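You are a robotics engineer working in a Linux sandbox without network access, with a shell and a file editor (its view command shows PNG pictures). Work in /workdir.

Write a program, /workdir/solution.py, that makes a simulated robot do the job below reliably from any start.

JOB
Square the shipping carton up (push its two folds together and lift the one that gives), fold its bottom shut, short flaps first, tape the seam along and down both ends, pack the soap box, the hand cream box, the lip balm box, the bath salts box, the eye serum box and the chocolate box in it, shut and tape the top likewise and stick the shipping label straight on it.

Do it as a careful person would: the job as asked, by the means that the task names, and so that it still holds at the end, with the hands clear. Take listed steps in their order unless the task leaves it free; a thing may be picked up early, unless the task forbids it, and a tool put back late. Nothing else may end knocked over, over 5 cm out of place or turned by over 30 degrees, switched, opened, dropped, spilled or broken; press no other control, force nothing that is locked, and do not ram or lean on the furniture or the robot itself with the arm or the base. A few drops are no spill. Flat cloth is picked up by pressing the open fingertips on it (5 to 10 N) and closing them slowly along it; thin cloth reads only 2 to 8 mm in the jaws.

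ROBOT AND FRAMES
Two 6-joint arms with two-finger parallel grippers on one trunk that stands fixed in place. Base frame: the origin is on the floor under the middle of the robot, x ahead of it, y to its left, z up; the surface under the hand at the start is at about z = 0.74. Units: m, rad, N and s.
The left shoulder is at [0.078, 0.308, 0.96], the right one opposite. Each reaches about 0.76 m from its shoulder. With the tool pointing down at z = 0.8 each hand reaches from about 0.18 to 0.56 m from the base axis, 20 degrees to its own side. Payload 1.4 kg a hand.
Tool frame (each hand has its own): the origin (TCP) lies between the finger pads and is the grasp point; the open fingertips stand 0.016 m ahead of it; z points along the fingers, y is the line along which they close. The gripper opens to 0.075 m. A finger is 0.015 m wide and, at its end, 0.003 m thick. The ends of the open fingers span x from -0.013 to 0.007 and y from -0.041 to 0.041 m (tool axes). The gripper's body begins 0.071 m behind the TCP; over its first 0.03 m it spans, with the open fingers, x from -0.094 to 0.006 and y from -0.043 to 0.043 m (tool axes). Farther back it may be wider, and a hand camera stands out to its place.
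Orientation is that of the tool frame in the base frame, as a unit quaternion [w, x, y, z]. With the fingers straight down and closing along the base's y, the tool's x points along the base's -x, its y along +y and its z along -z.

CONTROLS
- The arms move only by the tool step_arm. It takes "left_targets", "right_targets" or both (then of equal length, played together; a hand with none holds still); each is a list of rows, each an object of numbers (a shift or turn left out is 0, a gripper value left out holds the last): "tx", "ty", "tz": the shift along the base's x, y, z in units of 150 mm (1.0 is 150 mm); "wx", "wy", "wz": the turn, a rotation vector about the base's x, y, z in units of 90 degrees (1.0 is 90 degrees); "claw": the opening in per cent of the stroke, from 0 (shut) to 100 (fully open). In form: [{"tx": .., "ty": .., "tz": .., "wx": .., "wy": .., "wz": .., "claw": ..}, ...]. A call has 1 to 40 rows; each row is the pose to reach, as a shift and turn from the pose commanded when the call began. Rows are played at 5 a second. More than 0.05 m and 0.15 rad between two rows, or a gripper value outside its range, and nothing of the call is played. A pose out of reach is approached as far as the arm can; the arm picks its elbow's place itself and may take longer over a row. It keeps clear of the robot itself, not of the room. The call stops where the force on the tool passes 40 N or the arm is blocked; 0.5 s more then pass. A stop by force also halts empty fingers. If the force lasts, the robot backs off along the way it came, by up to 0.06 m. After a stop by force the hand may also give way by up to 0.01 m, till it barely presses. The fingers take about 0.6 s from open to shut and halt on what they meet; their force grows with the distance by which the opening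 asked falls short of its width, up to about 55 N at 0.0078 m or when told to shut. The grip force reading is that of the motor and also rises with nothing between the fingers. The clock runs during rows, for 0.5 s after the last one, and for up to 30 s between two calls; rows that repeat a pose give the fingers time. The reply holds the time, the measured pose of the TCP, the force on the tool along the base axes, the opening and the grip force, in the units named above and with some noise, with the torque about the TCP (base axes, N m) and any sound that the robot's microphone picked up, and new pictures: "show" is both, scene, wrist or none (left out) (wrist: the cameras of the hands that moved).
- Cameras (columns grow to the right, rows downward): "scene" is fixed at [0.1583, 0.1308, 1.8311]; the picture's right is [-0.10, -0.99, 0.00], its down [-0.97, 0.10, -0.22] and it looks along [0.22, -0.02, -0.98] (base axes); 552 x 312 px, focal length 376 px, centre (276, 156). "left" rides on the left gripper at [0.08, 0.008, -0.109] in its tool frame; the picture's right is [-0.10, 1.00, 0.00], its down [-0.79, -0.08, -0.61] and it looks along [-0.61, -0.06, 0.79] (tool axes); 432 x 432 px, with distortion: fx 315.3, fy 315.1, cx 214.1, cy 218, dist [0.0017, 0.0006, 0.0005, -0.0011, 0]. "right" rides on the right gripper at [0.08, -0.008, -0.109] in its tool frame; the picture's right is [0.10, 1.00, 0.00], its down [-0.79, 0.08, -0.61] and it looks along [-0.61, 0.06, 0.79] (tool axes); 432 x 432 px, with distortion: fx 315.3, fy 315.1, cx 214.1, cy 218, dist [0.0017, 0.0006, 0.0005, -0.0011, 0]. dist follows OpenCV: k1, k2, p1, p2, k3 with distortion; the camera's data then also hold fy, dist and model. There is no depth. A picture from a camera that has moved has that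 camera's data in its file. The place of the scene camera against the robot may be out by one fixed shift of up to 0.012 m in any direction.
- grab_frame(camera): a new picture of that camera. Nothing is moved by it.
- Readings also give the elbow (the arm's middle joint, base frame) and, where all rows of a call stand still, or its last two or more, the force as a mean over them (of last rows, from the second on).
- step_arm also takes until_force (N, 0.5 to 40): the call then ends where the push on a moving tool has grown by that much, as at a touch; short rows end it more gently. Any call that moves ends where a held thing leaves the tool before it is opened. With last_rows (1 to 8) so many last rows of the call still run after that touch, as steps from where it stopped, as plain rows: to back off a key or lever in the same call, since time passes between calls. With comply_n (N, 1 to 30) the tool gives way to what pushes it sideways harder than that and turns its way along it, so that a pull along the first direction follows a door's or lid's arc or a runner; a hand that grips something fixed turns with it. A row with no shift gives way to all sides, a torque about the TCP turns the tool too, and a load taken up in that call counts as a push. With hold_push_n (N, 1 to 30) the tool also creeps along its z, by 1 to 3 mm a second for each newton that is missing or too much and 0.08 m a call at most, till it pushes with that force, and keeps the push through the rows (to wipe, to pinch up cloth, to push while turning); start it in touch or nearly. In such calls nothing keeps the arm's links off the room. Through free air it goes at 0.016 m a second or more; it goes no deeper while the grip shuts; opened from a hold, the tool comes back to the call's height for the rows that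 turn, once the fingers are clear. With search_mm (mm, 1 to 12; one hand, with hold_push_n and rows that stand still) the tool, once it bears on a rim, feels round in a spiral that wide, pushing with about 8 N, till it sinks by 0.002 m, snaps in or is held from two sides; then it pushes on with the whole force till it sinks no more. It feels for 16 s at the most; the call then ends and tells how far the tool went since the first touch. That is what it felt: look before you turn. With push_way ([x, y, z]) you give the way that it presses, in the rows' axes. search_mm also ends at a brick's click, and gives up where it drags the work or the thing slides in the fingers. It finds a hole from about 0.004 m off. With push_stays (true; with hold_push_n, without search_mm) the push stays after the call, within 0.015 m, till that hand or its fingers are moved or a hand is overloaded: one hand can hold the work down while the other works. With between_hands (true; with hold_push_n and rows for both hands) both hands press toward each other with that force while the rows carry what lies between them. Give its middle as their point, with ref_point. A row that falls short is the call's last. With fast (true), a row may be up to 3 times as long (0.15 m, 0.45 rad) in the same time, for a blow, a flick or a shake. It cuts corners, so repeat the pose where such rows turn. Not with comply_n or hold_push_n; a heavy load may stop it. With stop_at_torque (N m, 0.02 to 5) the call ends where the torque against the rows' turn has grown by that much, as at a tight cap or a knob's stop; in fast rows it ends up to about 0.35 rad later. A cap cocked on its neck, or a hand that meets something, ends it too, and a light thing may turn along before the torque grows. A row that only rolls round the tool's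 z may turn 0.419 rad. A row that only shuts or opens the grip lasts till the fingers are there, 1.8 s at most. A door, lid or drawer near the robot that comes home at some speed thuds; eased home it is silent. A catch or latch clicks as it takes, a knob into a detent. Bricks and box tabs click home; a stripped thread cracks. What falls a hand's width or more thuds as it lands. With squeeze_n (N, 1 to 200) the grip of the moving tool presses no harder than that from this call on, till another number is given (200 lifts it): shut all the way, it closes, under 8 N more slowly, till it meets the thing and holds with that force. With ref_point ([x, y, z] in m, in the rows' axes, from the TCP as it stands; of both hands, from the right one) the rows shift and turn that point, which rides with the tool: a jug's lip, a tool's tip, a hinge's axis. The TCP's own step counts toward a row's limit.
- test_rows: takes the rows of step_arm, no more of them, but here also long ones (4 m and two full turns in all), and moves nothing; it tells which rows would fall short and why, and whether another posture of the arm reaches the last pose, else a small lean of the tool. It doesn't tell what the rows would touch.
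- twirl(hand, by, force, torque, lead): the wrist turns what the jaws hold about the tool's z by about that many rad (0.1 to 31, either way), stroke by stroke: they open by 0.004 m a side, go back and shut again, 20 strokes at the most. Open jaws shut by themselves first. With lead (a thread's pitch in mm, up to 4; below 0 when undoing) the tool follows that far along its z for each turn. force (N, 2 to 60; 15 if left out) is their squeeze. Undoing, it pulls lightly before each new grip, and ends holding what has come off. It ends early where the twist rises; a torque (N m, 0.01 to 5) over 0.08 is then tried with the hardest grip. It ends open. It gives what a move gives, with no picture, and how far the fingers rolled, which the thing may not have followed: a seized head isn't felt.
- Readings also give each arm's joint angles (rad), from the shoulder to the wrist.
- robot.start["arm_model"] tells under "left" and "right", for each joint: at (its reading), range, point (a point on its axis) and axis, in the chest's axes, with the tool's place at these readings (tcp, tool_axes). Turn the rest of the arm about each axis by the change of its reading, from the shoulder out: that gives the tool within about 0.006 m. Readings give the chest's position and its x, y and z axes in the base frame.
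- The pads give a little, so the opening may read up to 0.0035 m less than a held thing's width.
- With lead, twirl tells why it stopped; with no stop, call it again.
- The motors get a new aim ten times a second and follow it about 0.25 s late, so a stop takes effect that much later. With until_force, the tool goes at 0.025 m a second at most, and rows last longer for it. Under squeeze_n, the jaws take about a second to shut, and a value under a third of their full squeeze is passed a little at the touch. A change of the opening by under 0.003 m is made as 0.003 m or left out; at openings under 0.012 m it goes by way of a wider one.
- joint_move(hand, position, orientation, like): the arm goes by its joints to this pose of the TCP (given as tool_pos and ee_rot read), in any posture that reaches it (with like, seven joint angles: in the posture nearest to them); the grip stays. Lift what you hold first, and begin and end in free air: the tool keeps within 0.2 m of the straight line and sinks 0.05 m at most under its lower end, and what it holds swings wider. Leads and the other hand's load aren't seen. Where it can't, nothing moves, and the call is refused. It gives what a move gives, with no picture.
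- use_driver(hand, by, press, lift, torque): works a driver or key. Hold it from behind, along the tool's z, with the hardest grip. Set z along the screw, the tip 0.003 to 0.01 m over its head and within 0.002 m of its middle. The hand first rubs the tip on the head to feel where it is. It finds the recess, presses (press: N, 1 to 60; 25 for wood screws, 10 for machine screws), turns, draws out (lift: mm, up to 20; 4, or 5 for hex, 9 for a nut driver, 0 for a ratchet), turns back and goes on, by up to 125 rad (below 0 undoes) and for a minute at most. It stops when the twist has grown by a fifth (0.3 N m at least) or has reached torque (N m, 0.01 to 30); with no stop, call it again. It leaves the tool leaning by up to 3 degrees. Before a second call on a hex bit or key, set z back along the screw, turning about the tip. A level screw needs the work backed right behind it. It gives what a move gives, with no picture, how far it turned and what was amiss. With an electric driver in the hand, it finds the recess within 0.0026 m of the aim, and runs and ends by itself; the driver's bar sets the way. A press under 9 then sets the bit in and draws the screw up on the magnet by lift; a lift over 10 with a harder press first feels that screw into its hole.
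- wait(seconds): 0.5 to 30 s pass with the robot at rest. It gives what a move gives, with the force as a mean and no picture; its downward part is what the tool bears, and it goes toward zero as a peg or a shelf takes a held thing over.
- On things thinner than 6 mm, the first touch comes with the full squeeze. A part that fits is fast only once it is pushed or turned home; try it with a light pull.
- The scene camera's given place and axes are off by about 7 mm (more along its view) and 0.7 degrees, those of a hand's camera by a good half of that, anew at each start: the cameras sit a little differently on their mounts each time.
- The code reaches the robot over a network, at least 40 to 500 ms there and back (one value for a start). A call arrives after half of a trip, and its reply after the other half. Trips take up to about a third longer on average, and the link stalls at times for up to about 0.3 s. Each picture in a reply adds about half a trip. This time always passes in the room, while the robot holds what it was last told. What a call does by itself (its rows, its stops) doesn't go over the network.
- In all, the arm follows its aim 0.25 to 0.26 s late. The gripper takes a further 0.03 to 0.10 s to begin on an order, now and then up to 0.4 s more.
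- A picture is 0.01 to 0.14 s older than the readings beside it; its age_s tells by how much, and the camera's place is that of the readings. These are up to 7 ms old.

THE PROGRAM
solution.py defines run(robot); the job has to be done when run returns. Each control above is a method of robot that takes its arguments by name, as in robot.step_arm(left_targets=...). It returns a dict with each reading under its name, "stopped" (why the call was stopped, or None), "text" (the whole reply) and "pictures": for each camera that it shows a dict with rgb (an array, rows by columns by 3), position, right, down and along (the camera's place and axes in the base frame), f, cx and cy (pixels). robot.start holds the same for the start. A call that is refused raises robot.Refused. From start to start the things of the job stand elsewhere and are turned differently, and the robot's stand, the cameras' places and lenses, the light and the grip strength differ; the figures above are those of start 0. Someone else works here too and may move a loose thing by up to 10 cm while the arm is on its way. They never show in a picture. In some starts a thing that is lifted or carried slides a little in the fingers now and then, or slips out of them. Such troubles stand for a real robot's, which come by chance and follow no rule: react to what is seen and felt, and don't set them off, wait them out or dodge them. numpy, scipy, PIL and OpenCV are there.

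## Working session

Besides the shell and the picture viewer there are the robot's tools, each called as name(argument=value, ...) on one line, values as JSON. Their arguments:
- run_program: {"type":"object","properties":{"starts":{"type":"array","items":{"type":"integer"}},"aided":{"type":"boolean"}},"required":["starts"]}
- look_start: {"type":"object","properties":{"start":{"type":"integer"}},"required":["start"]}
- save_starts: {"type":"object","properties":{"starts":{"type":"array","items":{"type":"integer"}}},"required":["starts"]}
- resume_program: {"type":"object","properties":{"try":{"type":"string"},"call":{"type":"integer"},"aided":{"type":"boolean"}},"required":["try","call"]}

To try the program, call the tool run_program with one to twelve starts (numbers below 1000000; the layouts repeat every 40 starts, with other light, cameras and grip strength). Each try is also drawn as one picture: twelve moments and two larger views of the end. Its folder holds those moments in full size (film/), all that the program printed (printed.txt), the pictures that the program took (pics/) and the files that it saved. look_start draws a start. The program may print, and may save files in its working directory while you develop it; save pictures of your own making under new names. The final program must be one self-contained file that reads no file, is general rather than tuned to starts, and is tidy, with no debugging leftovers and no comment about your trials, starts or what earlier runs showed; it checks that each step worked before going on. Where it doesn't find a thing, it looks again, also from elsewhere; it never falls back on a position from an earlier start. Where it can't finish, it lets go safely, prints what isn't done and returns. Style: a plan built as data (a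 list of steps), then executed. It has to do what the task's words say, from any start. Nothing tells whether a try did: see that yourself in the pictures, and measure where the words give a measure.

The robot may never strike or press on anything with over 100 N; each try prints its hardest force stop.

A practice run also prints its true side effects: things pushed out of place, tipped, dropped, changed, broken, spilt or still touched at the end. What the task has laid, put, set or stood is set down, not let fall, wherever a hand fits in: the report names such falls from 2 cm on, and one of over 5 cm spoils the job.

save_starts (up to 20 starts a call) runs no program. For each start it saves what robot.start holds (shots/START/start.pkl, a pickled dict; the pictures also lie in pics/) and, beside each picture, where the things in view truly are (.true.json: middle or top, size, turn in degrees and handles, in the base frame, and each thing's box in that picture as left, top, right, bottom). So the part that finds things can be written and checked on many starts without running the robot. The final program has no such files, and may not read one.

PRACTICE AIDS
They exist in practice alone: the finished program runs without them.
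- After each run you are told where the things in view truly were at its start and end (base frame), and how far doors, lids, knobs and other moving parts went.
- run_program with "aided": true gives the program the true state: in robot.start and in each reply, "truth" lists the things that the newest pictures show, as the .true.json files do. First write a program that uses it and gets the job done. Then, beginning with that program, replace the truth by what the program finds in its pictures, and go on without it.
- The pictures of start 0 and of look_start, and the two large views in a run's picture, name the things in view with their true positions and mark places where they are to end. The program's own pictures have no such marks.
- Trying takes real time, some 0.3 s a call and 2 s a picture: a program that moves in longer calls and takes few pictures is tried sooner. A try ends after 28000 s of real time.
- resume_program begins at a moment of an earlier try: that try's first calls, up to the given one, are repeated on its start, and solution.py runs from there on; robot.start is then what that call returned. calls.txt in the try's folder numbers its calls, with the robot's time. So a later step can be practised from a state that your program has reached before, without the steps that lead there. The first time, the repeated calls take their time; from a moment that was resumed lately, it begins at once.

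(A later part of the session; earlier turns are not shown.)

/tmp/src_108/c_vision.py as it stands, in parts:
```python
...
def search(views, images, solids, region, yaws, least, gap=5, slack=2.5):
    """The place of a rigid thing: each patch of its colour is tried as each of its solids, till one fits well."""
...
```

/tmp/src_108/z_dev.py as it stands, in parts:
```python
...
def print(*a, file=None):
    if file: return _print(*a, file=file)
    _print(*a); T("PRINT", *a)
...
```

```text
turn the carton round: the move was stopped: stopped in row 5 (right hand): the held thing left the tool; the commanded pose is now the measured one
ok 606 1562

start 139: the program ran to its end; ended at 744 s after 322 calls; force stops 0; side effects: none; picture: runs/108_start139/film.png
truly, at the start (base frame, m): shipping carton middle [0.385, 0.11, 0.742], turned -90.0 degrees; soap box middle [0.29, 0.31, 0.754], turned -86.0 degrees; shipping carton inside top [0.343, 0.11, 0.818], turned -90.0 degrees; hand cream box middle [0.29, 0.405, 0.755], turned -95.0 degrees; lip balm box middle [0.412, 0.31, 0.752], turned -93.0 degrees; bath salts box middle [0.412, 0.405, 0.756], turned -84.0 degrees; eye serum box middle [0.534, 0.31, 0.756], turned -88.0 degrees; chocolate box middle [0.534, 0.405, 0.751], turned -94.0 degrees; shipping label middle [0.37, -0.41, 0.815], turned -90.0 degrees; shipping carton back bottom flap middle [0.299, -0.04, 0.751], turned to 0.0 degrees (shut 90.0, open 0.0); shipping carton front bottom flap middle [0.299, 0.11, 0.742], turned to 0.0 degrees (shut 90.0, open 0.0); shipping carton left bottom flap middle [0.303, 0.145, 0.748], turned to 0.0 degrees (shut 90.0, open 0.0); shipping carton back wall middle [0.385, -0.04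, 0.751], turned to 178.0 degrees (shut 90.0, open 0.0); shipping carton left wall middle [0.385, 0.145, 0.748], turned to 2.0 degrees (shut 90.0, open 0.0); shipping carton back top flap middle [0.471, -0.04, 0.751], turned to 0.0 degrees (shut 90.0, open 0.0); shipping carton front top flap middle [0.471, 0.11, 0.742], turned to 0.0 degrees (shut 90.0, open 0.0)
truly, at the end (base frame, m): shipping carton middle [0.344, 0.051, 0.864], turned -66.0 degrees; soap box middle [0.29, 0.31, 0.754], turned -86.0 degrees; shipping carton inside top [0.415, 0.082, 0.906], turned -66.0 degrees; hand cream box middle [0.29, 0.405, 0.755], turned -95.0 degrees; lip balm box middle [0.384, 0.482, 0.752], turned -91.0 degrees; bath salts box middle [0.412, 0.405, 0.756], turned -84.0 degrees; eye serum box middle [0.534, 0.31, 0.756], turned -88.0 degrees; chocolate box middle [0.534, 0.405, 0.751], turned -94.0 degrees; shipping label middle [0.37, -0.41, 0.815], turned -90.0 degrees; shipping carton left bottom flap middle [0.385, 0.149, 0.91], turned to 87.4 degrees (shut 90.0, open 0.0); shipping carton left wall middle [0.37, 0.184, 0.864], turned to 89.4 degrees (shut 90.0, open 0.0); shipping carton front bottom flap middle [0.372, 0.063, 0.936], turned to 51.4 degrees (shut 90.0, open 0.0); shipping carton back bottom flap middle [0.458, 0.1, 0.935], turned to 52.4 degrees (shut 90.0, open 0.0); shipping carton left top flap middle [0.37, 0.184, 0.782], turned to 0.0 degrees (shut 90.0, open 0.0); shipping carton front top flap middle [0.345, 0.051, 0.778], turned to 0.1 degrees (shut 90.0, open 0.0); shipping carton right bottom flap middle [0.445, 0.014, 0.91], turned to 87.5 degrees (shut 90.0, open 0.0)
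truly, parts that move: shipping carton back bottom flap turns from 90 (shut) to 0 (open) degrees: 0 at the start, -19.3 to 90.3 on the way, 52.4 at the end; shipping carton front bottom flap turns from 90 (shut) to 0 (open) degrees: 0 at the start, 0 to 90.3 on the way, 51.4 at the end; shipping carton left bottom flap turns from 90 (shut) to 0 (open) degrees: 0 at the start, 0 to 140.6 on the way, 87.4 at the end; shipping carton back wall turns from 90 (shut) to 0 (open) degrees: 178 at the start, 45 to 178 on the way, 90.6 at the end; shipping carton left wall turns from 90 (shut) to 0 (open) degrees: 2 at the start, 2 to 135 on the way, 89.4 at the end; shipping carton back top flap turns from 90 (shut) to 0 (open) degrees: 0 at the start, 0 to 0 on the way, 0 at the end; shipping carton front top flap turns from 90 (shut) to 0 (open) degrees: 0 at the start, -0.1 to 1.5 on the way, 0.1 at the end; shipping carton right bottom flap turns from 90 (shut) to 0 (open) degrees: -0 at the start, -0 to 138.8 on the way, 87.5 at the end
tape the bottom from one end: the move was stopped: stopped in row 6 (right hand): the held thing left the tool; the commanded pose is now the measured one
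tape the bottom from one end: the move was stopped: stopped in row 22 (right hand): the held thing left the tool; the commanded pose is now the measured one
tape the bottom from one end: the tape gun is not to be seen
tape the bottom from one end: the move was stopped: stopped in row 24 (right hand): the held thing left the tool; the commanded pose is now the measured one
tape the bottom from one end: the gun's handle is not between the fingers
tape the bottom from one end: the gun's handle is not between the fingers
tape the bottom from one end: the gun's handle is not between the fingers
FAILED tape the bottom from one end

start 141: the program ran to its end; ended at 1419 s after 535 calls; force stops 0; side effects: none; picture: runs/108_start141/film.png
truly, at the start (base frame, m): soap box middle [0.39, 0.26, 0.754], turned -86.0 degrees; shipping carton inside top [0.443, 0.06, 0.818], turned -90.0 degrees; hand cream box middle [0.39, 0.355, 0.755], turned -95.0 degrees; lip balm box middle [0.512, 0.26, 0.752], turned -93.0 degrees; bath salts box middle [0.512, 0.355, 0.756], turned -84.0 degrees; eye serum box middle [0.634, 0.26, 0.756], turned -88.0 degrees; chocolate box middle [0.634, 0.355, 0.751], turned -94.0 degrees; shipping label middle [0.47, -0.46, 0.815], turned -90.0 degrees; shipping carton back bottom flap middle [0.399, -0.09, 0.751], turned to 0.0 degrees (shut 90.0, open 0.0); shipping carton front bottom flap middle [0.399, 0.06, 0.742], turned to 0.0 degrees (shut 90.0, open 0.0); flat cocoa foundation bottle middle [0.53, 0.61, 0.787], turned -99.0 degrees; shipping carton left bottom flap middle [0.403, 0.095, 0.748], turned to 0.0 degrees (shut 90.0, open 0.0); shipping carton back wall middle [0.485, -0.09, 0.751], turned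 to 178.0 degrees (shut 90.0, open 0.0); shipping carton left wall middle [0.485, 0.095, 0.748], turned to 2.0 degrees (shut 90.0, open 0.0); shipping carton back top flap middle [0.571, -0.09, 0.751], turned to 0.0 degrees (shut 90.0, open 0.0); flat ivory foundation bottle middle [0.615, 0.61, 0.787], turned -99.0 degrees
truly, at the end (base frame, m): shipping carton middle [0.494, 0.068, 0.79], turned -72.0 degrees; shipping label middle [0.423, 0.045, 0.84], turned 18.0 degrees; shipping carton left top flap middle [0.398, 0.115, 0.834], turned to 89.9 degrees (shut 90.0, open 0.0); shipping carton left wall middle [0.387, 0.151, 0.79], turned to 90.0 degrees (shut 90.0, open 0.0); shipping carton back top flap middle [0.384, 0.033, 0.838], turned to 90.1 degrees (shut 90.0, open 0.0); shipping carton back wall middle [0.348, 0.021, 0.79], turned to 90.0 degrees (shut 90.0, open 0.0); shipping carton front top flap middle [0.458, 0.057, 0.838], turned to 90.2 degrees (shut 90.0, open 0.0); shipping carton right top flap middle [0.444, -0.025, 0.834], turned to 89.9 degrees (shut 90.0, open 0.0); shipping carton right wall middle [0.456, -0.062, 0.79], turned to 90.0 degrees (shut 90.0, open 0.0)
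truly, parts that move: shipping carton back bottom flap turns from 90 (shut) to 0 (open) degrees: 0 at the start, -19.9 to 90.3 on the way, 90 at the end; shipping carton front bottom flap turns from 90 (shut) to 0 (open) degrees: 0 at the start, -1.4 to 90.3 on the way, 90 at the end; shipping carton left bottom flap turns from 90 (shut) to 0 (open) degrees: 0 at the start, 0 to 139.4 on the way, 89.7 at the end; shipping carton back wall turns from 90 (shut) to 0 (open) degrees: 178 at the start, 45 to 178 on the way, 90 at the end; shipping carton left wall turns from 90 (shut) to 0 (open) degrees: 2 at the start, 2 to 135 on the way, 90 at the end; shipping carton back top flap turns from 90 (shut) to 0 (open) degrees: 0 at the start, -2.1 to 90.3 on the way, 90.1 at the end; shipping carton right bottom flap turns from 90 (shut) to 0 (open) degrees: -0 at the start, -0 to 138.2 on the way, 89.7 at the end; shipping carton left top flap turns from 90 (shut) to 0 (open) degrees: 0 at the start, -111.3 to 135.2 on the way, 89.9 at the end
pack the eye serum box: the eye serum box is not between the fingers
ok 535 1419

start 145: the program ran to its end; ended at 1413 s after 545 calls; force stops 0; side effects: none; picture: runs/108_start145/film.png
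truly, at the start (base frame, m): shipping carton middle [0.43, 0.11, 0.742], turned -109.0 degrees; soap box middle [0.29, 0.31, 0.754], turned -86.0 degrees; shipping carton inside top [0.39, 0.124, 0.818], turned -109.0 degrees; hand cream box middle [0.29, 0.405, 0.755], turned -95.0 degrees; lip balm box middle [0.412, 0.31, 0.752], turned -93.0 degrees; bath salts box middle [0.412, 0.405, 0.756], turned -84.0 degrees; eye serum box middle [0.534, 0.31, 0.756], turned -88.0 degrees; chocolate box middle [0.534, 0.405, 0.751], turned -94.0 degrees; shipping label middle [0.37, -0.41, 0.815], turned -90.0 degrees; shipping carton back bottom flap middle [0.3, -0.003, 0.751], turned to 0.0 degrees (shut 90.0, open 0.0); shipping carton right bottom flap middle [0.292, -0.038, 0.744], turned to -0.0 degrees (shut 90.0, open 0.0); shipping carton back wall middle [0.381, -0.031, 0.751], turned to 178.0 degrees (shut 90.0, open 0.0); shipping carton right wall middle [0.37, -0.065, 0.744], turned to 2.0 degrees (shut 90.0, open 0.0); shipping carton front bottom flap middle [0.349, 0.138, 0.742], turned to 0.0 degrees (shut 90.0, open 0.0); shipping carton back top flap middle [0.463, -0.06, 0.751], turned to 0.0 degrees (shut 90.0, open 0.0); shipping carton left bottom flap middle [0.364, 0.17, 0.748], turned to 0.0 degrees (shut 90.0, open 0.0)
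truly, at the end (base frame, m): shipping carton middle [0.498, 0.099, 0.79], turned -71.0 degrees; shipping label middle [0.428, 0.075, 0.84], turned 21.0 degrees; shipping carton left top flap middle [0.401, 0.142, 0.834], turned to 89.9 degrees (shut 90.0, open 0.0); shipping carton left wall middle [0.388, 0.178, 0.79], turned to 89.9 degrees (shut 90.0, open 0.0); shipping carton back top flap middle [0.389, 0.06, 0.838], turned to 90.2 degrees (shut 90.0, open 0.0); shipping carton back wall middle [0.353, 0.047, 0.79], turned to 90.1 degrees (shut 90.0, open 0.0); shipping carton front top flap middle [0.462, 0.086, 0.838], turned to 90.2 degrees (shut 90.0, open 0.0); blue tape gun middle [0.404, -0.256, 0.769], turned 5.0 degrees; label feeder middle [0.396, -0.41, 0.777], turned -90.0 degrees; shipping carton right top flap middle [0.45, 0.004, 0.834], turned to 89.9 degrees (shut 90.0, open 0.0); shipping carton right wall middle [0.463, -0.032, 0.79], turned to 89.9 degrees (shut 90.0, open 0.0)
truly, parts that move: shipping carton back bottom flap turns from 90 (shut) to 0 (open) degrees: 0 at the start, -18 to 90.4 on the way, 90 at the end; shipping carton right bottom flap turns from 90 (shut) to 0 (open) degrees: -0 at the start, -0 to 139 on the way, 89.7 at the end; shipping carton back wall turns from 90 (shut) to 0 (open) degrees: 178 at the start, 45 to 178 on the way, 90.1 at the end; shipping carton right wall turns from 90 (shut) to 0 (open) degrees: 2 at the start, 2 to 135 on the way, 89.9 at the end; shipping carton front bottom flap turns from 90 (shut) to 0 (open) degrees: 0 at the start, 0 to 90.3 on the way, 90 at the end; shipping carton back top flap turns from 90 (shut) to 0 (open) degrees: 0 at the start, -1.4 to 90.3 on the way,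 90.2 at the end; shipping carton left bottom flap turns from 90 (shut) to 0 (open) degrees: 0 at the start, 0 to 137.5 on the way, 89.7 at the end; shipping carton left wall turns from 90 (shut) to 0 (open) degrees: 2 at the start, 2 to 135 on the way, 89.9 at the end
square the carton up: that did not work
set the carton right: the move was stopped: stopped in row 5 (right hand): the held thing left the tool; the commanded pose is now the measured one
set the carton right: the move was stopped: stopped in row 5 (right hand): the held thing left the tool; the commanded pose is now the measured one
ok 545 1413

start 148: the program ran to its end; ended at 1588 s after 565 calls; force stops 0; side effects: none; picture: runs/108_start148/film.png
truly, at the start (base frame, m): shipping carton middle [0.372, 0.248, 0.742], turned -105.0 degrees; soap box middle [0.284, 0.421, 0.754], turned -80.0 degrees; shipping carton inside top [0.332, 0.259, 0.818], turned -105.0 degrees; hand cream box middle [0.287, 0.497, 0.755], turned -83.0 degrees; lip balm box middle [0.462, 0.431, 0.752], turned -97.0 degrees; bath salts box middle [0.402, 0.536, 0.756], turned -102.0 degrees; eye serum box middle [0.563, 0.371, 0.756], turned -58.0 degrees; chocolate box middle [0.513, 0.552, 0.751], turned -106.0 degrees; shipping label middle [0.355, -0.313, 0.815], turned -89.0 degrees; shipping carton back bottom flap middle [0.249, 0.126, 0.751], turned to 0.0 degrees (shut 90.0, open 0.0); shipping carton back wall middle [0.332, 0.103, 0.751], turned to 178.0 degrees (shut 90.0, open 0.0); shipping carton back top flap middle [0.415, 0.08, 0.751], turned to 0.0 degrees (shut 90.0, open 0.0); shipping carton left bottom flap middle [0.302, 0.304, 0.748], turned to 0.0 degrees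 (shut 90.0, open 0.0); shipping carton front bottom flap middle [0.289, 0.271, 0.742], turned to 0.0 degrees (shut 90.0, open 0.0); blue tape gun middle [0.384, -0.136, 0.769], turned 5.0 degrees; shipping carton left wall middle [0.381, 0.282, 0.748], turned to 2.0 degrees (shut 90.0, open 0.0)
truly, at the end (base frame, m): shipping carton middle [0.487, 0.128, 0.79], turned -67.0 degrees; shipping label middle [0.425, 0.1, 0.84], turned 21.0 degrees; shipping carton left top flap middle [0.388, 0.166, 0.834], turned to 89.9 degrees (shut 90.0, open 0.0); shipping carton back top flap middle [0.381, 0.083, 0.838], turned to 90.2 degrees (shut 90.0, open 0.0); shipping carton left wall middle [0.373, 0.201, 0.79], turned to 89.9 degrees (shut 90.0, open 0.0); shipping carton back wall middle [0.346, 0.068, 0.79], turned to 90.1 degrees (shut 90.0, open 0.0); label feeder middle [0.381, -0.312, 0.777], turned -89.0 degrees; shipping carton front top flap middle [0.452, 0.113, 0.838], turned to 90.2 degrees (shut 90.0, open 0.0); blue tape gun middle [0.382, -0.141, 0.769], turned 5.0 degrees; shipping carton right top flap middle [0.445, 0.03, 0.834], turned to 89.9 degrees (shut 90.0, open 0.0); shipping carton back bottom flap middle [0.381, 0.083, 0.742], turned to 90.0 degrees (shut 90.0, open 0.0)
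truly, parts that move: shipping carton back bottom flap turns from 90 (shut) to 0 (open) degrees: 0 at the start, -18.6 to 90.5 on the way, 90 at the end; shipping carton back wall turns from 90 (shut) to 0 (open) degrees: 178 at the start, 45 to 178 on the way, 90.1 at the end; shipping carton back top flap turns from 90 (shut) to 0 (open) degrees: 0 at the start, -1.6 to 90.3 on the way, 90.2 at the end; shipping carton left bottom flap turns from 90 (shut) to 0 (open) degrees: 0 at the start, 0 to 135.7 on the way, 89.7 at the end; shipping carton front bottom flap turns from 90 (shut) to 0 (open) degrees: 0 at the start, -1.2 to 90.3 on the way, 90 at the end; shipping carton left wall turns from 90 (shut) to 0 (open) degrees: 2 at the start, 2 to 135 on the way, 89.9 at the end; shipping carton right bottom flap turns from 90 (shut) to 0 (open) degrees: -0 at the start, -0 to 136.3 on the way, 89.7 at the end; shipping carton left top flap turns from 90 (shut) to 0 (open) degrees: 0 at the start, -110.4 to 135.2 on the way, 89.9 at the end
square the carton up: that did not work
pack the soap box: the soap box is not between the fingers
ok 565 1588

start 149: the program ran to its end; ended at 1391 s after 512 calls; force stops 0; side effects: none; picture: runs/108_start149/film.png
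truly, at the start (base frame, m): shipping carton middle [0.518, 0.161, 0.742], turned -70.0 degrees; soap box middle [0.393, 0.346, 0.754], turned -115.0 degrees; shipping carton inside top [0.478, 0.147, 0.818], turned -70.0 degrees; hand cream box middle [0.382, 0.483, 0.755], turned -95.0 degrees; lip balm box middle [0.505, 0.386, 0.752], turned -72.0 degrees; bath salts box middle [0.529, 0.482, 0.756], turned -90.0 degrees; eye serum box middle [0.66, 0.31, 0.756], turned -68.0 degrees; chocolate box middle [0.658, 0.495, 0.751], turned -88.0 degrees; shipping label middle [0.435, -0.368, 0.815], turned -87.0 degrees; shipping carton front bottom flap middle [0.436, 0.132, 0.742], turned to 0.0 degrees (shut 90.0, open 0.0); shipping carton back bottom flap middle [0.486, -0.009, 0.751], turned to 0.0 degrees (shut 90.0, open 0.0); shipping carton left bottom flap middle [0.428, 0.167, 0.748], turned to 0.0 degrees (shut 90.0, open 0.0); shipping carton right bottom flap middle [0.502, -0.041, 0.744], turned to -0.0 degrees (shut 90.0, open 0.0); shipping carton back wall middle [0.568, 0.02, 0.751], turned to 178.0 degrees (shut 90.0, open 0.0); shipping carton left wall middle [0.506, 0.194, 0.748], turned to 2.0 degrees (shut 90.0, open 0.0); flat cocoa foundation bottle middle [0.53, 0.71, 0.787], turned -99.0 degrees
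truly, at the end (base frame, m): shipping carton middle [0.489, 0.126, 0.79], turned -70.0 degrees; shipping label middle [0.419, 0.102, 0.84], turned 20.0 degrees; shipping carton left top flap middle [0.391, 0.169, 0.834], turned to 89.9 degrees (shut 90.0, open 0.0); shipping carton back top flap middle [0.38, 0.087, 0.838], turned to 90.2 degrees (shut 90.0, open 0.0); shipping carton left wall middle [0.378, 0.205, 0.79], turned to 90.0 degrees (shut 90.0, open 0.0); shipping carton back wall middle [0.345, 0.073, 0.79], turned to 90.0 degrees (shut 90.0, open 0.0); shipping carton front top flap middle [0.453, 0.113, 0.838], turned to 90.2 degrees (shut 90.0, open 0.0); shipping carton right top flap middle [0.442, 0.031, 0.834], turned to 89.9 degrees (shut 90.0, open 0.0); label feeder middle [0.461, -0.367, 0.777], turned -87.0 degrees; shipping carton right wall middle [0.455, -0.005, 0.79], turned to 90.0 degrees (shut 90.0, open 0.0)
truly, parts that move: shipping carton front bottom flap turns from 90 (shut) to 0 (open) degrees: 0 at the start, -0.7 to 90.3 on the way, 90 at the end; shipping carton back bottom flap turns from 90 (shut) to 0 (open) degrees: 0 at the start, -19.4 to 90.3 on the way, 90 at the end; shipping carton left bottom flap turns from 90 (shut) to 0 (open) degrees: 0 at the start, 0 to 138.9 on the way, 89.7 at the end; shipping carton right bottom flap turns from 90 (shut) to 0 (open) degrees: -0 at the start, -0 to 138.8 on the way, 89.7 at the end; shipping carton back wall turns from 90 (shut) to 0 (open) degrees: 178 at the start, 45 to 178 on the way, 90 at the end; shipping carton left wall turns from 90 (shut) to 0 (open) degrees: 2 at the start, 2 to 135 on the way, 90 at the end; shipping carton left top flap turns from 90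 (shut) to 0 (open) degrees: 0 at the start, -110.6 to 135.2 on the way, 89.9 at the end; shipping carton front top flap turns from 90 (shut) to 0 (open) degrees: 0 at the start, 0 to 90.4 on the way, 90.2 at the end
ok 512 1390

start 150: the program ran to its end; ended at 1492 s after 588 calls; force stops 3, the hardest at 40 N; side effects: none; picture: runs/108_start150/film.png
truly, at the start (base frame, m): shipping carton middle [0.485, 0.16, 0.742], turned -90.0 degrees; soap box middle [0.39, 0.36, 0.754], turned -86.0 degrees; shipping carton inside top [0.443, 0.16, 0.818], turned -90.0 degrees; hand cream box middle [0.39, 0.455, 0.755], turned -95.0 degrees; lip balm box middle [0.512, 0.36, 0.752], turned -93.0 degrees; bath salts box middle [0.512, 0.455, 0.756], turned -84.0 degrees; eye serum box middle [0.634, 0.36, 0.756], turned -88.0 degrees; chocolate box middle [0.634, 0.455, 0.751], turned -94.0 degrees; shipping label middle [0.47, -0.36, 0.815], turned -90.0 degrees; shipping carton back bottom flap middle [0.399, 0.01, 0.751], turned to 0.0 degrees (shut 90.0, open 0.0); shipping carton left bottom flap middle [0.402, 0.195, 0.748], turned to 0.0 degrees (shut 90.0, open 0.0); shipping carton back wall middle [0.485, 0.01, 0.751], turned to 178.0 degrees (shut 90.0, open 0.0); shipping carton front bottom flap middle [0.399, 0.16, 0.742], turned to 0.0 degrees (shut 90.0, open 0.0); shipping carton left wall middle [0.485, 0.195, 0.748], turned to 2.0 degrees (shut 90.0, open 0.0); shipping carton back top flap middle [0.571, 0.01, 0.751], turned to 0.0 degrees (shut 90.0, open 0.0); blue tape gun middle [0.509, -0.203, 0.769], turned 5.0 degrees
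truly, at the end (base frame, m): shipping carton middle [0.498, 0.108, 0.79], turned -84.0 degrees; shipping label middle [0.425, 0.104, 0.84], turned 6.0 degrees; shipping carton back top flap middle [0.383, 0.096, 0.838], turned to 90.0 degrees (shut 90.0, open 0.0); shipping carton left top flap middle [0.413, 0.173, 0.834], turned to 89.9 degrees (shut 90.0, open 0.0); shipping carton back wall middle [0.345, 0.091, 0.79], turned to 90.2 degrees (shut 90.0, open 0.0); shipping carton left wall middle [0.409, 0.211, 0.79], turned to 89.8 degrees (shut 90.0, open 0.0); shipping carton front top flap middle [0.46, 0.104, 0.838], turned to 90.3 degrees (shut 90.0, open 0.0); shipping carton right top flap middle [0.429, 0.027, 0.834], turned to 89.9 degrees (shut 90.0, open 0.0); shipping carton right wall middle [0.433, -0.011, 0.79], turned to 89.8 degrees (shut 90.0, open 0.0)
truly, parts that move: shipping carton back bottom flap turns from 90 (shut) to 0 (open) degrees: 0 at the start, -18.9 to 90.3 on the way, 90 at the end; shipping carton left bottom flap turns from 90 (shut) to 0 (open) degrees: 0 at the start, 0 to 137.5 on the way, 89.7 at the end; shipping carton back wall turns from 90 (shut) to 0 (open) degrees: 178 at the start, 45 to 178 on the way, 90.2 at the end; shipping carton front bottom flap turns from 90 (shut) to 0 (open) degrees: 0 at the start, -1.5 to 90.3 on the way, 90 at the end; shipping carton left wall turns from 90 (shut) to 0 (open) degrees: 2 at the start, 2 to 135 on the way, 89.8 at the end; shipping carton back top flap turns from 90 (shut) to 0 (open) degrees: 0 at the start, -1.5 to 90.3 on the way, 90 at the end; shipping carton right bottom flap turns from 90 (shut) to 0 (open) degrees: -0 at the start, -0 to 138.8 on the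 way, 89.7 at the end; shipping carton left top flap turns from 90 (shut) to 0 (open) degrees: 0 at the start, -111.6 to 135.2 on the way, 89.9 at the end
tape the top from one end: the move was stopped: stopped in row 6 (right hand): the held thing left the tool; the commanded pose is now the measured one
turn the carton round: the move was stopped: stopped in row 15 (left hand): the force on the tool passed its limit at 40 N (the readings are from after the stop); the commanded pose is now the measured one
turn the carton round: the move was stopped: stopped in row 17 (left hand): the force on the tool passed its limit at 40 N (the readings are from after the stop); the commanded pose is now the measured one
turn the carton round: the move was stopped: stopped in row 16 (left hand): the force on the tool passed its limit at 40 N (the readings are from after the stop); the commanded pose is now the measured one
ok 588 1492

start 151: the program ran to its end; ended at 1382 s after 556 calls; force stops 0; side effects: none; picture: runs/108_start151/film.png
truly, at the start (base frame, m): shipping carton middle [0.491, 0.07, 0.742], turned -89.0 degrees; soap box middle [0.396, 0.239, 0.754], turned -72.0 degrees; shipping carton inside top [0.449, 0.07, 0.818], turned -89.0 degrees; hand cream box middle [0.372, 0.344, 0.755], turned -88.0 degrees; lip balm box middle [0.53, 0.235, 0.752], turned -93.0 degrees; bath salts box middle [0.519, 0.375, 0.756], turned -63.0 degrees; eye serum box middle [0.649, 0.259, 0.756], turned -107.0 degrees; chocolate box middle [0.643, 0.345, 0.751], turned -105.0 degrees; shipping label middle [0.43, -0.46, 0.815], turned -102.0 degrees; shipping carton back bottom flap middle [0.406, -0.08, 0.751], turned to 0.0 degrees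 (shut 90.0, open 0.0); shipping carton right bottom flap middle [0.41, -0.115, 0.744], turned to -0.0 degrees (shut 90.0, open 0.0); shipping carton front bottom flap middle [0.404, 0.07, 0.742], turned to 0.0 degrees (shut 90.0, open 0.0); shipping carton left bottom flap middle [0.408, 0.105, 0.748], turned to 0.0 degrees (shut 90.0, open 0.0); shipping carton back wall middle [0.492, -0.079, 0.751], turned to 178.0 degrees (shut 90.0, open 0.0); shipping carton left wall middle [0.49, 0.106, 0.748], turned to 2.0 degrees (shut 90.0, open 0.0); shipping carton back top flap middle [0.579, -0.079, 0.751], turned to 0.0 degrees (shut 90.0, open 0.0)
truly, at the end (base frame, m): shipping carton middle [0.508, 0.052, 0.79], turned -80.0 degrees; shipping label middle [0.434, 0.04, 0.84], turned 10.0 degrees; shipping carton left top flap middle [0.42, 0.111, 0.834], turned to 89.9 degrees (shut 90.0, open 0.0); shipping carton back top flap middle [0.395, 0.031, 0.838], turned to 90.2 degrees (shut 90.0, open 0.0); shipping carton left wall middle [0.413, 0.148, 0.79], turned to 89.7 degrees (shut 90.0, open 0.0); shipping carton back wall middle [0.357, 0.024, 0.79], turned to 90.3 degrees (shut 90.0, open 0.0); shipping carton right top flap middle [0.446, -0.035, 0.834], turned to 89.9 degrees (shut 90.0, open 0.0); shipping carton front top flap middle [0.471, 0.045, 0.838], turned to 90.2 degrees (shut 90.0, open 0.0); shipping carton right wall middle [0.452, -0.072, 0.79], turned to 89.7 degrees (shut 90.0, open 0.0)
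truly, parts that move: shipping carton back bottom flap turns from 90 (shut) to 0 (open) degrees: 0 at the start, -20 to 90.3 on the way, 90 at the end; shipping carton right bottom flap turns from 90 (shut) to 0 (open) degrees: -0 at the start, -0 to 138.7 on the way, 89.7 at the end; shipping carton front bottom flap turns from 90 (shut) to 0 (open) degrees: 0 at the start, -1.5 to 90.3 on the way, 90 at the end; shipping carton left bottom flap turns from 90 (shut) to 0 (open) degrees: 0 at the start, 0 to 139.4 on the way, 89.7 at the end; shipping carton back wall turns from 90 (shut) to 0 (open) degrees: 178 at the start, 45 to 178 on the way, 90.3 at the end; shipping carton left wall turns from 90 (shut) to 0 (open) degrees: 2 at the start, 2 to 135 on the way, 89.7 at the end; shipping carton back top flap turns from 90 (shut) to 0 (open) degrees: 0 at the start, -3.3 to 90.3 on the way, 90.2 at the end; shipping carton left top flap turns from 90 (shut) to 0 (open) degrees: 0 at the start, -108.4 to 135.2 on the way, 89.9 at the end
pack the hand cream box: the hand cream box is not between the fingers
ok 556 1382

start 152: the program ran to its end; ended at 1437 s after 565 calls; force stops 0; side effects: none; picture: runs/108_start152/film.png
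truly, at the start (base frame, m): shipping carton middle [0.491, 0.215, 0.742], turned -84.0 degrees; soap box middle [0.358, 0.392, 0.754], turned -78.0 degrees; shipping carton inside top [0.449, 0.21, 0.818], turned -84.0 degrees; hand cream box middle [0.372, 0.484, 0.755], turned -109.0 degrees; lip balm box middle [0.543, 0.392, 0.752], turned -77.0 degrees; bath salts box middle [0.523, 0.541, 0.756], turned -95.0 degrees; eye serum box middle [0.659, 0.433, 0.756], turned -104.0 degrees; chocolate box middle [0.68, 0.519, 0.751], turned -78.0 degrees; shipping label middle [0.461, -0.318, 0.815], turned -90.0 degrees; shipping carton back bottom flap middle [0.421, 0.057, 0.751], turned to 0.0 degrees (shut 90.0, open 0.0); shipping carton right bottom flap middle [0.429, 0.022, 0.744], turned to -0.0 degrees (shut 90.0, open 0.0); shipping carton left bottom flap middle [0.406, 0.241, 0.748], turned to 0.0 degrees (shut 90.0, open 0.0); shipping carton front bottom flap middle [0.405, 0.206, 0.742], turned to 0.0 degrees (shut 90.0, open 0.0); shipping carton back wall middle [0.507, 0.066, 0.751], turned to 178.0 degrees (shut 90.0, open 0.0); shipping carton left wall middle [0.487, 0.25, 0.748], turned to 2.0 degrees (shut 90.0, open 0.0); blue tape gun middle [0.544, -0.12, 0.769], turned 13.0 degrees
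truly, at the end (base frame, m): shipping carton middle [0.506, 0.12, 0.79], turned -75.0 degrees; shipping label middle [0.433, 0.105, 0.84], turned 15.0 degrees; shipping carton left top flap middle [0.413, 0.171, 0.834], turned to 89.9 degrees (shut 90.0, open 0.0); shipping carton back top flap middle [0.394, 0.09, 0.838], turned to 90.1 degrees (shut 90.0, open 0.0); shipping carton left wall middle [0.403, 0.208, 0.79], turned to 89.9 degrees (shut 90.0, open 0.0); shipping carton back wall middle [0.358, 0.08, 0.79], turned to 90.1 degrees (shut 90.0, open 0.0); shipping carton front top flap middle [0.469, 0.11, 0.838], turned to 90.2 degrees (shut 90.0, open 0.0); shipping carton right top flap middle [0.451, 0.029, 0.834], turned to 89.9 degrees (shut 90.0, open 0.0); label feeder middle [0.486, -0.318, 0.777], turned -90.0 degrees
truly, parts that move: shipping carton back bottom flap turns from 90 (shut) to 0 (open) degrees: 0 at the start, -17.8 to 90.4 on the way, 90 at the end; shipping carton right bottom flap turns from 90 (shut) to 0 (open) degrees: -0 at the start, -0 to 138.5 on the way, 89.7 at the end; shipping carton left bottom flap turns from 90 (shut) to 0 (open) degrees: 0 at the start, -0.1 to 138.8 on the way, 89.7 at the end; shipping carton front bottom flap turns from 90 (shut) to 0 (open) degrees: 0 at the start, 0 to 90.3 on the way, 90 at the end; shipping carton back wall turns from 90 (shut) to 0 (open) degrees: 178 at the start, 45 to 178 on the way, 90.1 at the end; shipping carton left wall turns from 90 (shut) to 0 (open) degrees: 2 at the start, 2 to 135 on the way, 89.9 at the end; shipping carton left top flap turns from 90 (shut) to 0 (open) degrees: 0 at the start, -109.4 to 135.3 on the way, 89.9 at the end; shipping carton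 front top flap turns from 90 (shut) to 0 (open) degrees: 0 at the start, 0 to 90.4 on the way, 90.2 at the end
pack the bath salts box: that did not work
pack the eye serum box: that did not work
ok 565 1437

start 153: the program ran to its end; ended at 1410 s after 565 calls; force stops 0; side effects: none; picture: runs/108_start153/film.png
truly, at the start (base frame, m): shipping carton middle [0.437, 0.08, 0.742], turned -112.0 degrees; soap box middle [0.34, 0.315, 0.754], turned -96.0 degrees; shipping carton inside top [0.397, 0.095, 0.818], turned -112.0 degrees; hand cream box middle [0.323, 0.388, 0.755], turned -99.0 degrees; lip balm box middle [0.469, 0.303, 0.752], turned -113.0 degrees; bath salts box middle [0.465, 0.448, 0.756], turned -98.0 degrees; eye serum box middle [0.585, 0.351, 0.756], turned -66.0 degrees; chocolate box middle [0.586, 0.465, 0.751], turned -121.0 degrees; shipping label middle [0.335, -0.423, 0.815], turned -91.0 degrees; shipping carton back bottom flap middle [0.301, -0.028, 0.751], turned to 0.0 degrees (shut 90.0, open 0.0); shipping carton back wall middle [0.381, -0.06, 0.751], turned to 178.0 degrees (shut 90.0, open 0.0); shipping carton front bottom flap middle [0.356, 0.112, 0.742], turned to 0.0 degrees (shut 90.0, open 0.0); shipping carton left bottom flap middle [0.373, 0.143, 0.748], turned to 0.0 degrees (shut 90.0, open 0.0); shipping carton left wall middle [0.45, 0.112, 0.748], turned to 2.0 degrees (shut 90.0, open 0.0); shipping carton back top flap middle [0.461, -0.092, 0.751], turned to 0.0 degrees (shut 90.0, open 0.0); shipping carton front top flap middle [0.517, 0.047, 0.742], turned to 0.0 degrees (shut 90.0, open 0.0)
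truly, at the end (base frame, m): shipping carton middle [0.475, 0.066, 0.79], turned -83.0 degrees; shipping label middle [0.401, 0.059, 0.84], turned 6.0 degrees; shipping carton left top flap middle [0.389, 0.13, 0.834], turned to 89.9 degrees (shut 90.0, open 0.0); shipping carton back top flap middle [0.36, 0.052, 0.838], turned to 90.1 degrees (shut 90.0, open 0.0); shipping carton left wall middle [0.385, 0.168, 0.79], turned to 89.8 degrees (shut 90.0, open 0.0); shipping carton back wall middle [0.322, 0.047, 0.79], turned to 90.2 degrees (shut 90.0, open 0.0); shipping carton front top flap middle [0.437, 0.062, 0.838], turned to 90.2 degrees (shut 90.0, open 0.0); shipping carton right top flap middle [0.407, -0.016, 0.834], turned to 89.9 degrees (shut 90.0, open 0.0); label feeder middle [0.361, -0.423, 0.777], turned -91.0 degrees; shipping carton right wall middle [0.412, -0.054, 0.79], turned to 89.8 degrees (shut 90.0, open 0.0); blue tape gun middle [0.457, -0.254, 0.769], turned -10.0 degrees
truly, parts that move: shipping carton back bottom flap turns from 90 (shut) to 0 (open) degrees: 0 at the start, -19.5 to 90.3 on the way, 90 at the end; shipping carton back wall turns from 90 (shut) to 0 (open) degrees: 178 at the start, 45 to 178 on the way, 90.2 at the end; shipping carton front bottom flap turns from 90 (shut) to 0 (open) degrees: 0 at the start, -1.4 to 90.3 on the way, 90 at the end; shipping carton left bottom flap turns from 90 (shut) to 0 (open) degrees: 0 at the start, 0 to 138.2 on the way, 89.7 at the end; shipping carton left wall turns from 90 (shut) to 0 (open) degrees: 2 at the start, 2 to 135 on the way, 89.8 at the end; shipping carton back top flap turns from 90 (shut) to 0 (open) degrees: 0 at the start, -1.5 to 90.3 on the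 way, 90.1 at the end; shipping carton front top flap turns from 90 (shut) to 0 (open) degrees: 0 at the start, 0 to 90.3 on the way, 90.2 at the end; shipping carton right bottom flap turns from 90 (shut) to 0 (open) degrees: -0 at the start, -0 to 138.9 on the way, 89.7 at the end
pack the lip balm box: the lip balm box is not between the fingers
ok 565 1410
```

```bash
cd /workdir; for r in 108_start133 108_start145 108_start150 106_start55; do echo "--- $r"; grep -B4 -A1 -E "NOTE.*right hand.: the held" runs/$r/trace.txt | grep -v "fit " | sed -E 's/ C\[.*(gun\[[^]]*\] y[^ ]* t[^ ]*).*/ \1/; s/ (soap|hand|lip|bath|eye|choc)[^ ]*\[.*//' | cut -c1-135; done
```

```text
--- 108_start133
[488] t=1263 | r [ 0.354 -0.181  0.769] e[1 0 3] r0 F[0 1 0] op60 
[489] t=1264 | r [ 0.353 -0.182  0.765] e[ 1 -0  2] r0 F[0 0 0] op60 
[490] t=1265 | r [ 0.353 -0.181  0.765] e[1 0 2] r0 F[1 0 3] op22 
[491] t=1267 | r [ 0.35  -0.184  0.803] e[-3 -3 -3] r1 F[ 0 -1 -5] op22 
[492] NOTE ['stopped in row 5 (right hand): the held thing left the tool; the commanded pose is now the measured one']
[492] t=1268 | r [ 0.366 -0.181  0.916] e[  13    1 -110] r4 F[-1 -1 -1] op0 stopped in row 5 (right hand): the held thing left the too
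--- 108_start145
[113] t=300 | r [ 0.415 -0.21   0.894] e[ 1 -1 -0] r0 F[ 0  1 -0] op60 
[114] t=303 | r [ 0.43  -0.225  0.769] e[1 2 3] r0 F[1 0 1] op60 
[115] t=304 | r [ 0.428 -0.226  0.765] e[1 2 3] r0 F[-0  0  1] op60 
[116] t=305 | r [ 0.429 -0.226  0.766] e[1 2 3] r0 F[-1  0  1] op22 
[117] NOTE ['stopped in row 5 (right hand): the held thing left the tool; the commanded pose is now the measured one']
[117] t=307 | r [ 0.444 -0.227  0.818] e[15 -0 12] r4 F[-0 -0 -1] op0 stopped in row 5 (right hand): the held thing left the tool; the 
--
[130] t=334 | r [ 0.424 -0.205  0.896] e[ 0 -1  2] r0 F[-2 -1 -1] op60 
[131] t=336 | r [ 0.437 -0.221  0.768] e[0 1 2] r0 F[-0  0  1] op60 
[132] t=337 | r [ 0.436 -0.222  0.765] e[-0  1  2] r0 F[-2 -0 -0] op60 
[133] t=339 | r [ 0.437 -0.222  0.766] e[1 2 2] r0 F[-1  0 -0] op22 
[134] NOTE ['stopped in row 5 (right hand): the held thing left the tool; the commanded pose is now the measured one']
[134] t=341 | r [ 0.449 -0.223  0.816] e[12 -1 10] r4 F[ 0 -2 -1] op0 stopped in row 5 (right hand): the held thing left the tool; the 
--- 108_start150
[369] t=899 | r [ 0.353 -0.143  0.769] e[ 1 -1  3] r0 F[0 1 1] op60 
[370] t=900 | r [ 0.353 -0.143  0.766] e[ 2 -1  3] r0 F[ 0 -0  0] op60 
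[371] t=902 | r [ 0.352 -0.142  0.765] e[2 0 2] r0 F[ 0 -0  0] op22 
[372] t=903 | r [ 0.35  -0.144  0.804] e[-2 -1 -2] r1 F[ 0 -0 -5] op22 
[373] NOTE ['stopped in row 6 (right hand): the held thing left the tool; the commanded pose is now the measured one']
[373] t=905 | r [ 0.365 -0.141  0.945] e[ 14   2 -81] r4 F[-1 -1 -2] op0 stopped in row 6 (right hand): the held thing left the tool; t
--- 106_start55
[387] t=1028 | r [ 0.413 -0.259  0.894] e[ 0 -0  0] r1 F[ 0 -0 -0] op60 
[388] t=1030 | r [ 0.423 -0.28   0.768] e[-0 -1  2] r0 F[-1  0  1] op60 
[389] t=1031 | r [ 0.423 -0.279  0.765] e[-1 -1  1] r0 F[-0  1  0] op60 
[390] t=1032 | r [ 0.423 -0.279  0.766] e[-0 -1  2] r0 F[-0  1  1] op22 
[391] NOTE ['stopped in row 5 (right hand): the held thing left the tool; the commanded pose is now the measured one']
[391] t=1034 | r [ 0.435 -0.283  0.815] e[12 -4  9] r3 F[-0  1  0] op0 stopped in row 5 (right hand): the held thing left the tool; the
```

```bash
cd /workdir; sed -n '/^==== 9 /,$p' runs/108_start139/trace.txt | python3 -c "
import sys,re
last=None
for l in sys.stdin:
    l=l.rstrip()
    if re.match(r'    fit \[ *[^ ]+ +[^ ]+ +[^ ]+ *\]',l) or re.match(r'    fit \[( *[^ ]+){8}',l): continue
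    if re.match(r'\[\d+\] (left|right) ',l):
        g=re.search(r'gun\[[^]]*\] y\S* t\S*',l); g=g and g[0]
        if g and g!=last: print(l.split()[0],g); last=g
        continue
    if re.search(r'op75 *$',l) : continue
    print(l[:125])
" | head -120
```

```text
==== 9 tape the bottom from one end
[88] gun[0.409, -0.253, 0.769] y5.0 t0
[89] t=242 | r [ 0.321 -0.277  0.897] e[ 2 -1  3] r0 F[1 0 2] op60
[90] t=244 | r [ 0.343 -0.275  0.768] e[ 2 -2  2] r0 F[1 0 2] op60
[91] t=245 | r [ 0.342 -0.274  0.766] e[ 3 -2  2] r0 F[ 0 -0  0] op60
[92] t=247 | r [ 0.342 -0.273  0.766] e[ 2 -1  1] r0 F[ 0 -1  1] op22
[93] t=249 | r [ 0.34  -0.273  0.803] e[-1  0 -3] r0 F[-0 -1 -4] op22
[94] NOTE ['stopped in row 6 (right hand): the held thing left the tool; the commanded pose is now the measured one']
[94] t=251 | r [ 0.375 -0.259  0.877] e[-52 -51  11] r47 F[1 0 0] op0 stopped in row 6 (right hand): the held thing left the 
PRINT tape the bottom from one end: the move was stopped: stopped in row 6 (right hand): the held thing left the tool; the co
==== None withdraw
[96] t=255 | l [0.167 0.24  1.097] e[ 1  0 -2] r11 F[-0 -0 -2] op75 GIVE11 | r [ 0.363 -0.258  1.02 ] e[-2  0 -1] r0 F[-2 -1 
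==== 8 set the carton right
==== 9 tape the bottom from one end
[106] gun[0.397, -0.283, 0.769] y8.0 t0
[107] t=272 | r [ 0.307 -0.311  0.895] e[-2  1  1] r0 F[2 0 1] op60
[108] t=275 | r [ 0.333 -0.304  0.773] e[2 4 7] r1 F[-0  3  6] op60
[109] t=276 | r [ 0.333 -0.304  0.771] e[ 4  9 12] r1 F[-2  6 12] op59
[110] t=277 | r [ 0.333 -0.304  0.77 ] e[ 6 13 16] r2 F[-4  8 18] op59
[111] t=278 | r [ 0.328 -0.313  0.758] e[1 4 4] r1 F[-1  1  5] op22
[112] t=280 | r [ 0.33  -0.308  0.804] e[-1  0 -2] r1 F[ 1 -0 -5] op22
[113] t=283 | r [ 0.425 -0.209  0.868] e[ 0 -2  2] r0 F[-4 -1 -5] op22
[114] t=286 | r [ 0.418 -0.207  0.764] e[-6  1 -2] r2 F[ 2  1 -2] op22
[115] t=287 | r [ 0.42  -0.207  0.764] e[-4  0 -2] r1 F[ 0 -1  0] op60
[116] t=289 | r [ 0.411 -0.19   0.891] e[-0 -0 -3] r1 F[-0  0 -1] op60
[118] gun[0.475, -0.258, 0.769] y-53.0 t0
[119] t=298 | r [ 0.412 -0.2    0.894] e[ 1 -0 -0] r1 F[1 0 0] op60
[120] t=300 | r [ 0.425 -0.215  0.768] e[0 2 2] r0 F[-0  0  0] op60
[121] t=301 | r [ 0.426 -0.218  0.766] e[1 1 3] r0 F[0 0 1] op60
[122] t=302 | r [ 0.427 -0.218  0.766] e[2 2 2] r0 F[0 0 2] op22
[123] t=304 | r [ 0.425 -0.218  0.803] e[-0 -0 -3] r0 F[ 1  0 -2] op22
[124] t=307 | r [ 0.426 -0.218  1.028] e[ 1 -1  2] r0 F[-2 -1 -6] op22
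[125] NOTE ['stopped in row 22 (right hand): the held thing left the tool; the commanded pose is now the measured one']
[125] t=312 | r [ 0.49  -0.185  0.999] e[30  2 49] r9 F[-1  1  1] op0 stopped in row 22 (right hand): the held thing left the
PRINT tape the bottom from one end: the move was stopped: stopped in row 22 (right hand): the held thing left the tool; the c
==== None withdraw
[127] t=315 | l [0.165 0.242 1.095] e[ 1  1 -3] r11 F[-1 -1 -0] op75 GIVE11 | r [ 0.431 -0.241  1.2  ] e[1 1 3] r1 F[1 1 1] o
[128] t=319 | l [0.172 0.234 1.061] e[-0  1  1] r0 F[0 1 1] op75 | r [ 0.182 -0.219  1.071] e[ 1 -1 -1] r0 F[ 1 -2 -2] op74
[131] t=324 | l [0.278 0.196 1.11 ] e[-2  0 -3] r1 F[-0  1 -3] op75 | r [ 0.268 -0.04   1.1  ] e[ 1 -3 -2] r0 F[1 1 1] op74
[134] t=328 | l [0.173 0.233 1.059] e[ 1 -1 -0] r1 F[-1 -1  0] op75 | r [ 0.182 -0.216  1.072] e[1 2 0] r1 F[ 0 -1 -0] op74
==== 8 set the carton right
==== 9 tape the bottom from one end
[136] t=332 | r [ 0.39  -0.205  0.968] e[-3  2  2] r0 F[-3 -1 -2] op74
[137] gun[0.479, -0.332, 0.789] y94.0 t90
[138] t=334 | r [ 0.353 -0.28   1.034] e[ 2  2 -1] r0 F[ 1  0 -1] op74
[140] t=336 | r [ 0.333 -0.361  1.034] e[ 1  3 -2] r0 F[-3  1 -3] op74
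[142] t=341 | r [ 0.23  -0.397  1.002] e[ 1 -1 -0] r1 F[ 2 -2  2] op74
[144] t=346 | r [ 0.434 -0.333  1.043] e[-1  1  0] r1 F[0 0 0] op74
[146] t=349 | r [ 0.331 -0.215  1.031] e[ 2 -0 -0] r0 F[ 3 -1  3] op74
[148] t=358 | r [ 0.199 -0.535  1.02 ] e[-0 -0  1] r0 F[ 1  1 -1] op74
[150] t=364 | r [ 0.289 -0.516  1.028] e[-0  1 -1] r0 F[ 0 -1  2] op74
[152] t=368 | r [ 0.26  -0.231  1.005] e[ 1 -1 -0] r0 F[ 3 -2  1] op74
[154] t=373 | r [ 0.414 -0.506  1.042] e[-2  3  0] r0 F[-3  2 -3] op74
PRINT tape the bottom from one end: the tape gun is not to be seen
==== None withdraw
[157] t=377 | l [0.165 0.24  1.093] e[ 1 -0 -4] r11 F[-1 -2 -1] op75 GIVE11 | r [ 0.407 -0.502  1.078] e[ 1 -1 -3] r5 F[ 0 -0
[158] t=381 | l [0.172 0.234 1.06 ] e[0 1 1] r0 F[ 0  1 -0] op75 | r [ 0.181 -0.217  1.073] e[1 1 1] r0 F[0 1 0] op74
[159] t=384 | l [0.278 0.198 1.111] e[-1  2 -2] r1 F[-0  0 -1] op75 | r [ 0.267 -0.038  1.1  ] e[ 1 -2 -2] r1 F[-0 -2 -2] op7
[162] t=387 | l [0.174 0.232 1.06 ] e[ 2 -2  1] r1 F[ 1 -0 -0] op75 | r [ 0.183 -0.218  1.074] e[ 2 -0  2] r1 F[0 1 1] op74
==== 8 set the carton right
==== 9 tape the bottom from one end
[164] t=391 | r [ 0.391 -0.205  0.966] e[-2  2  0] r0 F[-2 -1 -2] op74
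[166] t=393 | r [ 0.352 -0.282  1.035] e[ 2 -1  0] r0 F[-0  1 -0] op74
[168] t=395 | r [ 0.332 -0.363  1.036] e[-1  1  1] r0 F[-2  1 -2] op74
[170] t=400 | r [ 0.229 -0.396  1.002] e[ 0 -1 -0] r1 F[-1  0  1] op74
[172] t=406 | r [ 0.432 -0.334  1.043] e[-3 -1  0] r0 F[-4  0 -3] op74
[174] t=408 | r [ 0.331 -0.216  1.031] e[ 2 -1  0] r0 F[0 1 1] op74
[176] t=417 | r [ 0.2   -0.534  1.019] e[ 1  1 -0] r1 F[ 0  0 -0] op74
[178] t=423 | r [ 0.289 -0.517  1.028] e[-0  0 -1] r1 F[-2  0 -1] op74
[180] t=428 | r [ 0.26  -0.232  1.005] e[ 1 -2  0] r0 F[ 0 -1  0] op74
[182] t=432 | r [ 0.416 -0.505  1.042] e[0 4 1] r0 F[ 2 -1  2] op74
[184] t=436 | r [ 0.43  -0.379  0.96 ] e[ 1 -1 -2] r0 F[ 2 -1  1] op74
[186] t=438 | r [ 0.381 -0.419  1.017] e[ 2 -1 -3] r0 F[2 0 1] op74
[188] t=441 | r [ 0.436 -0.279  0.954] e[-2 -1 -0] r0 F[-4 -1 -2] op74
[190] t=446 | r [ 0.484 -0.444  0.897] e[-3  3  1] r1 F[-3  2 -1] op60
[191] t=449 | r [ 0.496 -0.449  0.782] e[ 9 -2 16] r2 F[-2  2  4] op59
[192] t=452 | r [ 0.49  -0.447  0.769] e[3 0 3] r1 F[ 1 -0  2] op34
[193] t=458 | r [ 0.469 -0.258  1.097] e[-2 -4 -5] r20 F[-2 -0 -7] op34 GIVE21
[194] NOTE ['stopped in row 24 (right hand): the held thing left the tool; the commanded pose is now the measured one']
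[194] t=465 | r [ 0.508 -0.34   1.096] e[-83   2 -10] r96 F[2 0 0] op5 GIVE15 stopped in row 24 (right hand): the held thing 
PRINT tape the bottom from one end: the move was stopped: stopped in row 24 (right hand): the held thing left the tool; the c
==== None withdraw
[196] t=468 | l [0.165 0.24  1.095] e[ 1  1 -2] r11 F[-1 -1  0] op75 GIVE11 | r [ 0.494 -0.329  1.126] e[ 4 -1 -4] r2 F[-1 -0
==== 8 set the carton right
==== 9 tape the bottom from one end
[226] gun[0.74, -0.402, 0.767] y-84.0 t176
[231] t=540 | r [ 0.741 -0.283  0.903] e[-3 -1  7] r47 F[0 1 2] op60 GIVE47
[232] t=542 | r [ 0.742 -0.282  0.77 ] e[-2  0  4] r44 F[ 4  0 -0] op60 GIVE46
[233] t=543 | r [ 0.744 -0.283  0.769] e[-2 -1  8] r44 F[ 2 -0  0] op60 GIVE44
[234] t=544 | r [ 0.744 -0.283  0.77 ] e[-1 -2 11] r44 F[-4 -0  4] op60 GIVE44
[235] t=547 | r [ 0.744 -0.284  0.763] e[-1 -3  5] r44 F[-1 -1  1] op40 GIVE44
[236] t=548 | r [ 0.748 -0.283  0.769] e[ 3 -2 11] r45 F[ 2 -0  2] op60 GIVE44
PRINT tape the bottom from one end: the gun's handle is not between the fingers
==== None withdraw
[238] t=555 | l [0.165 0.241 1.096] e[ 0  1 -2] r11 F[-0 -1 -1] op75 GIVE11 | r [ 0.722 -0.281  1.015] e[ 1 -2 -6] r6 F[-4 -0
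[239] t=559 | l [0.172 0.234 1.06 ] e[-1  1  1] r1 F[-0  2 -1] op75 | r [ 0.182 -0.217  1.073] e[2 0 2] r0 F[ 1 -1  2] op72
[240] t=562 | l [0.278 0.198 1.112] e[-2  2 -1] r1 F[ 0  1 -2] op75 | r [ 0.268 -0.037  1.102] e[ 1 -1 -0] r1 F[ 0 -2 -2] op7
[243] t=566 | l [0.174 0.233 1.06 ] e[ 1 -0  1] r1 F[-0 -1  1] op75 | r [ 0.184 -0.216  1.074] e[3 1 2] r1 F[-0  1  0] op72
==== 8 set the carton right
==== 9 tape the bottom from one end
[245] t=570 | r [ 0.39  -0.207  0.967] e[-3 -0  1] r0 F[-2  0  0] op72
[247] t=572 | r [ 0.353 -0.281  1.033] e[ 2 -0 -1] r0 F[-2  1 -2] op72
[249] t=574 | r [ 0.332 -0.361  1.035] e[-1  3 -0] r0 F[ 1 -0  0] op72
[251] t=579 | r [ 0.23  -0.396  1.002] e[ 1 -0 -0] r1 F[0 0 0] op72
[253] t=584 | r [ 0.433 -0.335  1.043] e[-1 -2 -0] r1 F[ 0 -0  1] op72
[255] t=587 | r [ 0.331 -0.216  1.029] e[ 2 -1 -1] r0 F[3 1 2] op72
[257] t=595 | r [ 0.2   -0.535  1.019] e[ 1 -0 -0] r1 F[ 0 -1  1] op72
[259] t=602 | r [ 0.288 -0.517  1.028] e[-1  0 -1] r0 F[-4  3 -2] op72
[261] t=606 | r [ 0.26  -0.231  1.005] e[ 1 -1 -0] r0 F[ 2 -0  2] op72
[263] t=610 | r [ 0.416 -0.507  1.042] e[-0  2 -0] r0 F[-4  3 -2] op72
[265] t=615 | r [ 0.636 -0.304  0.925] e[-1  0  0] r0 F[6 1 1] op72
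[266] gun[0.741, -0.402, 0.767] y-85.0 t176
[267] t=616 | r [ 0.598 -0.357  0.993] e[ 1  0 -3] r0 F[-6  1 -3] op72
[269] t=623 | r [ 0.651 -0.308  0.944] e[1 1 2] r1 F[ 4 -1  1] op72
[271] t=626 | r [ 0.75  -0.286  0.9  ] e[-4 -3  4] r49 F[-7  0 -0] op60 GIVE49
[272] t=628 | r [ 0.755 -0.284  0.781] e[ 2 -0 15] r47 F[-4  1  2] op60 GIVE48
[273] t=633 | r [ 0.756 -0.283  0.778] e[ 3  0 12] r47 F[ 0 -1  1] op0 GIVE46
[274] t=635 | r [ 0.752 -0.283  0.771] e[-1  0  5] r46 F[-1  1  0] op60 GIVE46
PRINT tape the bottom from one end: the gun's handle is not between the fingers
==== None withdraw
```

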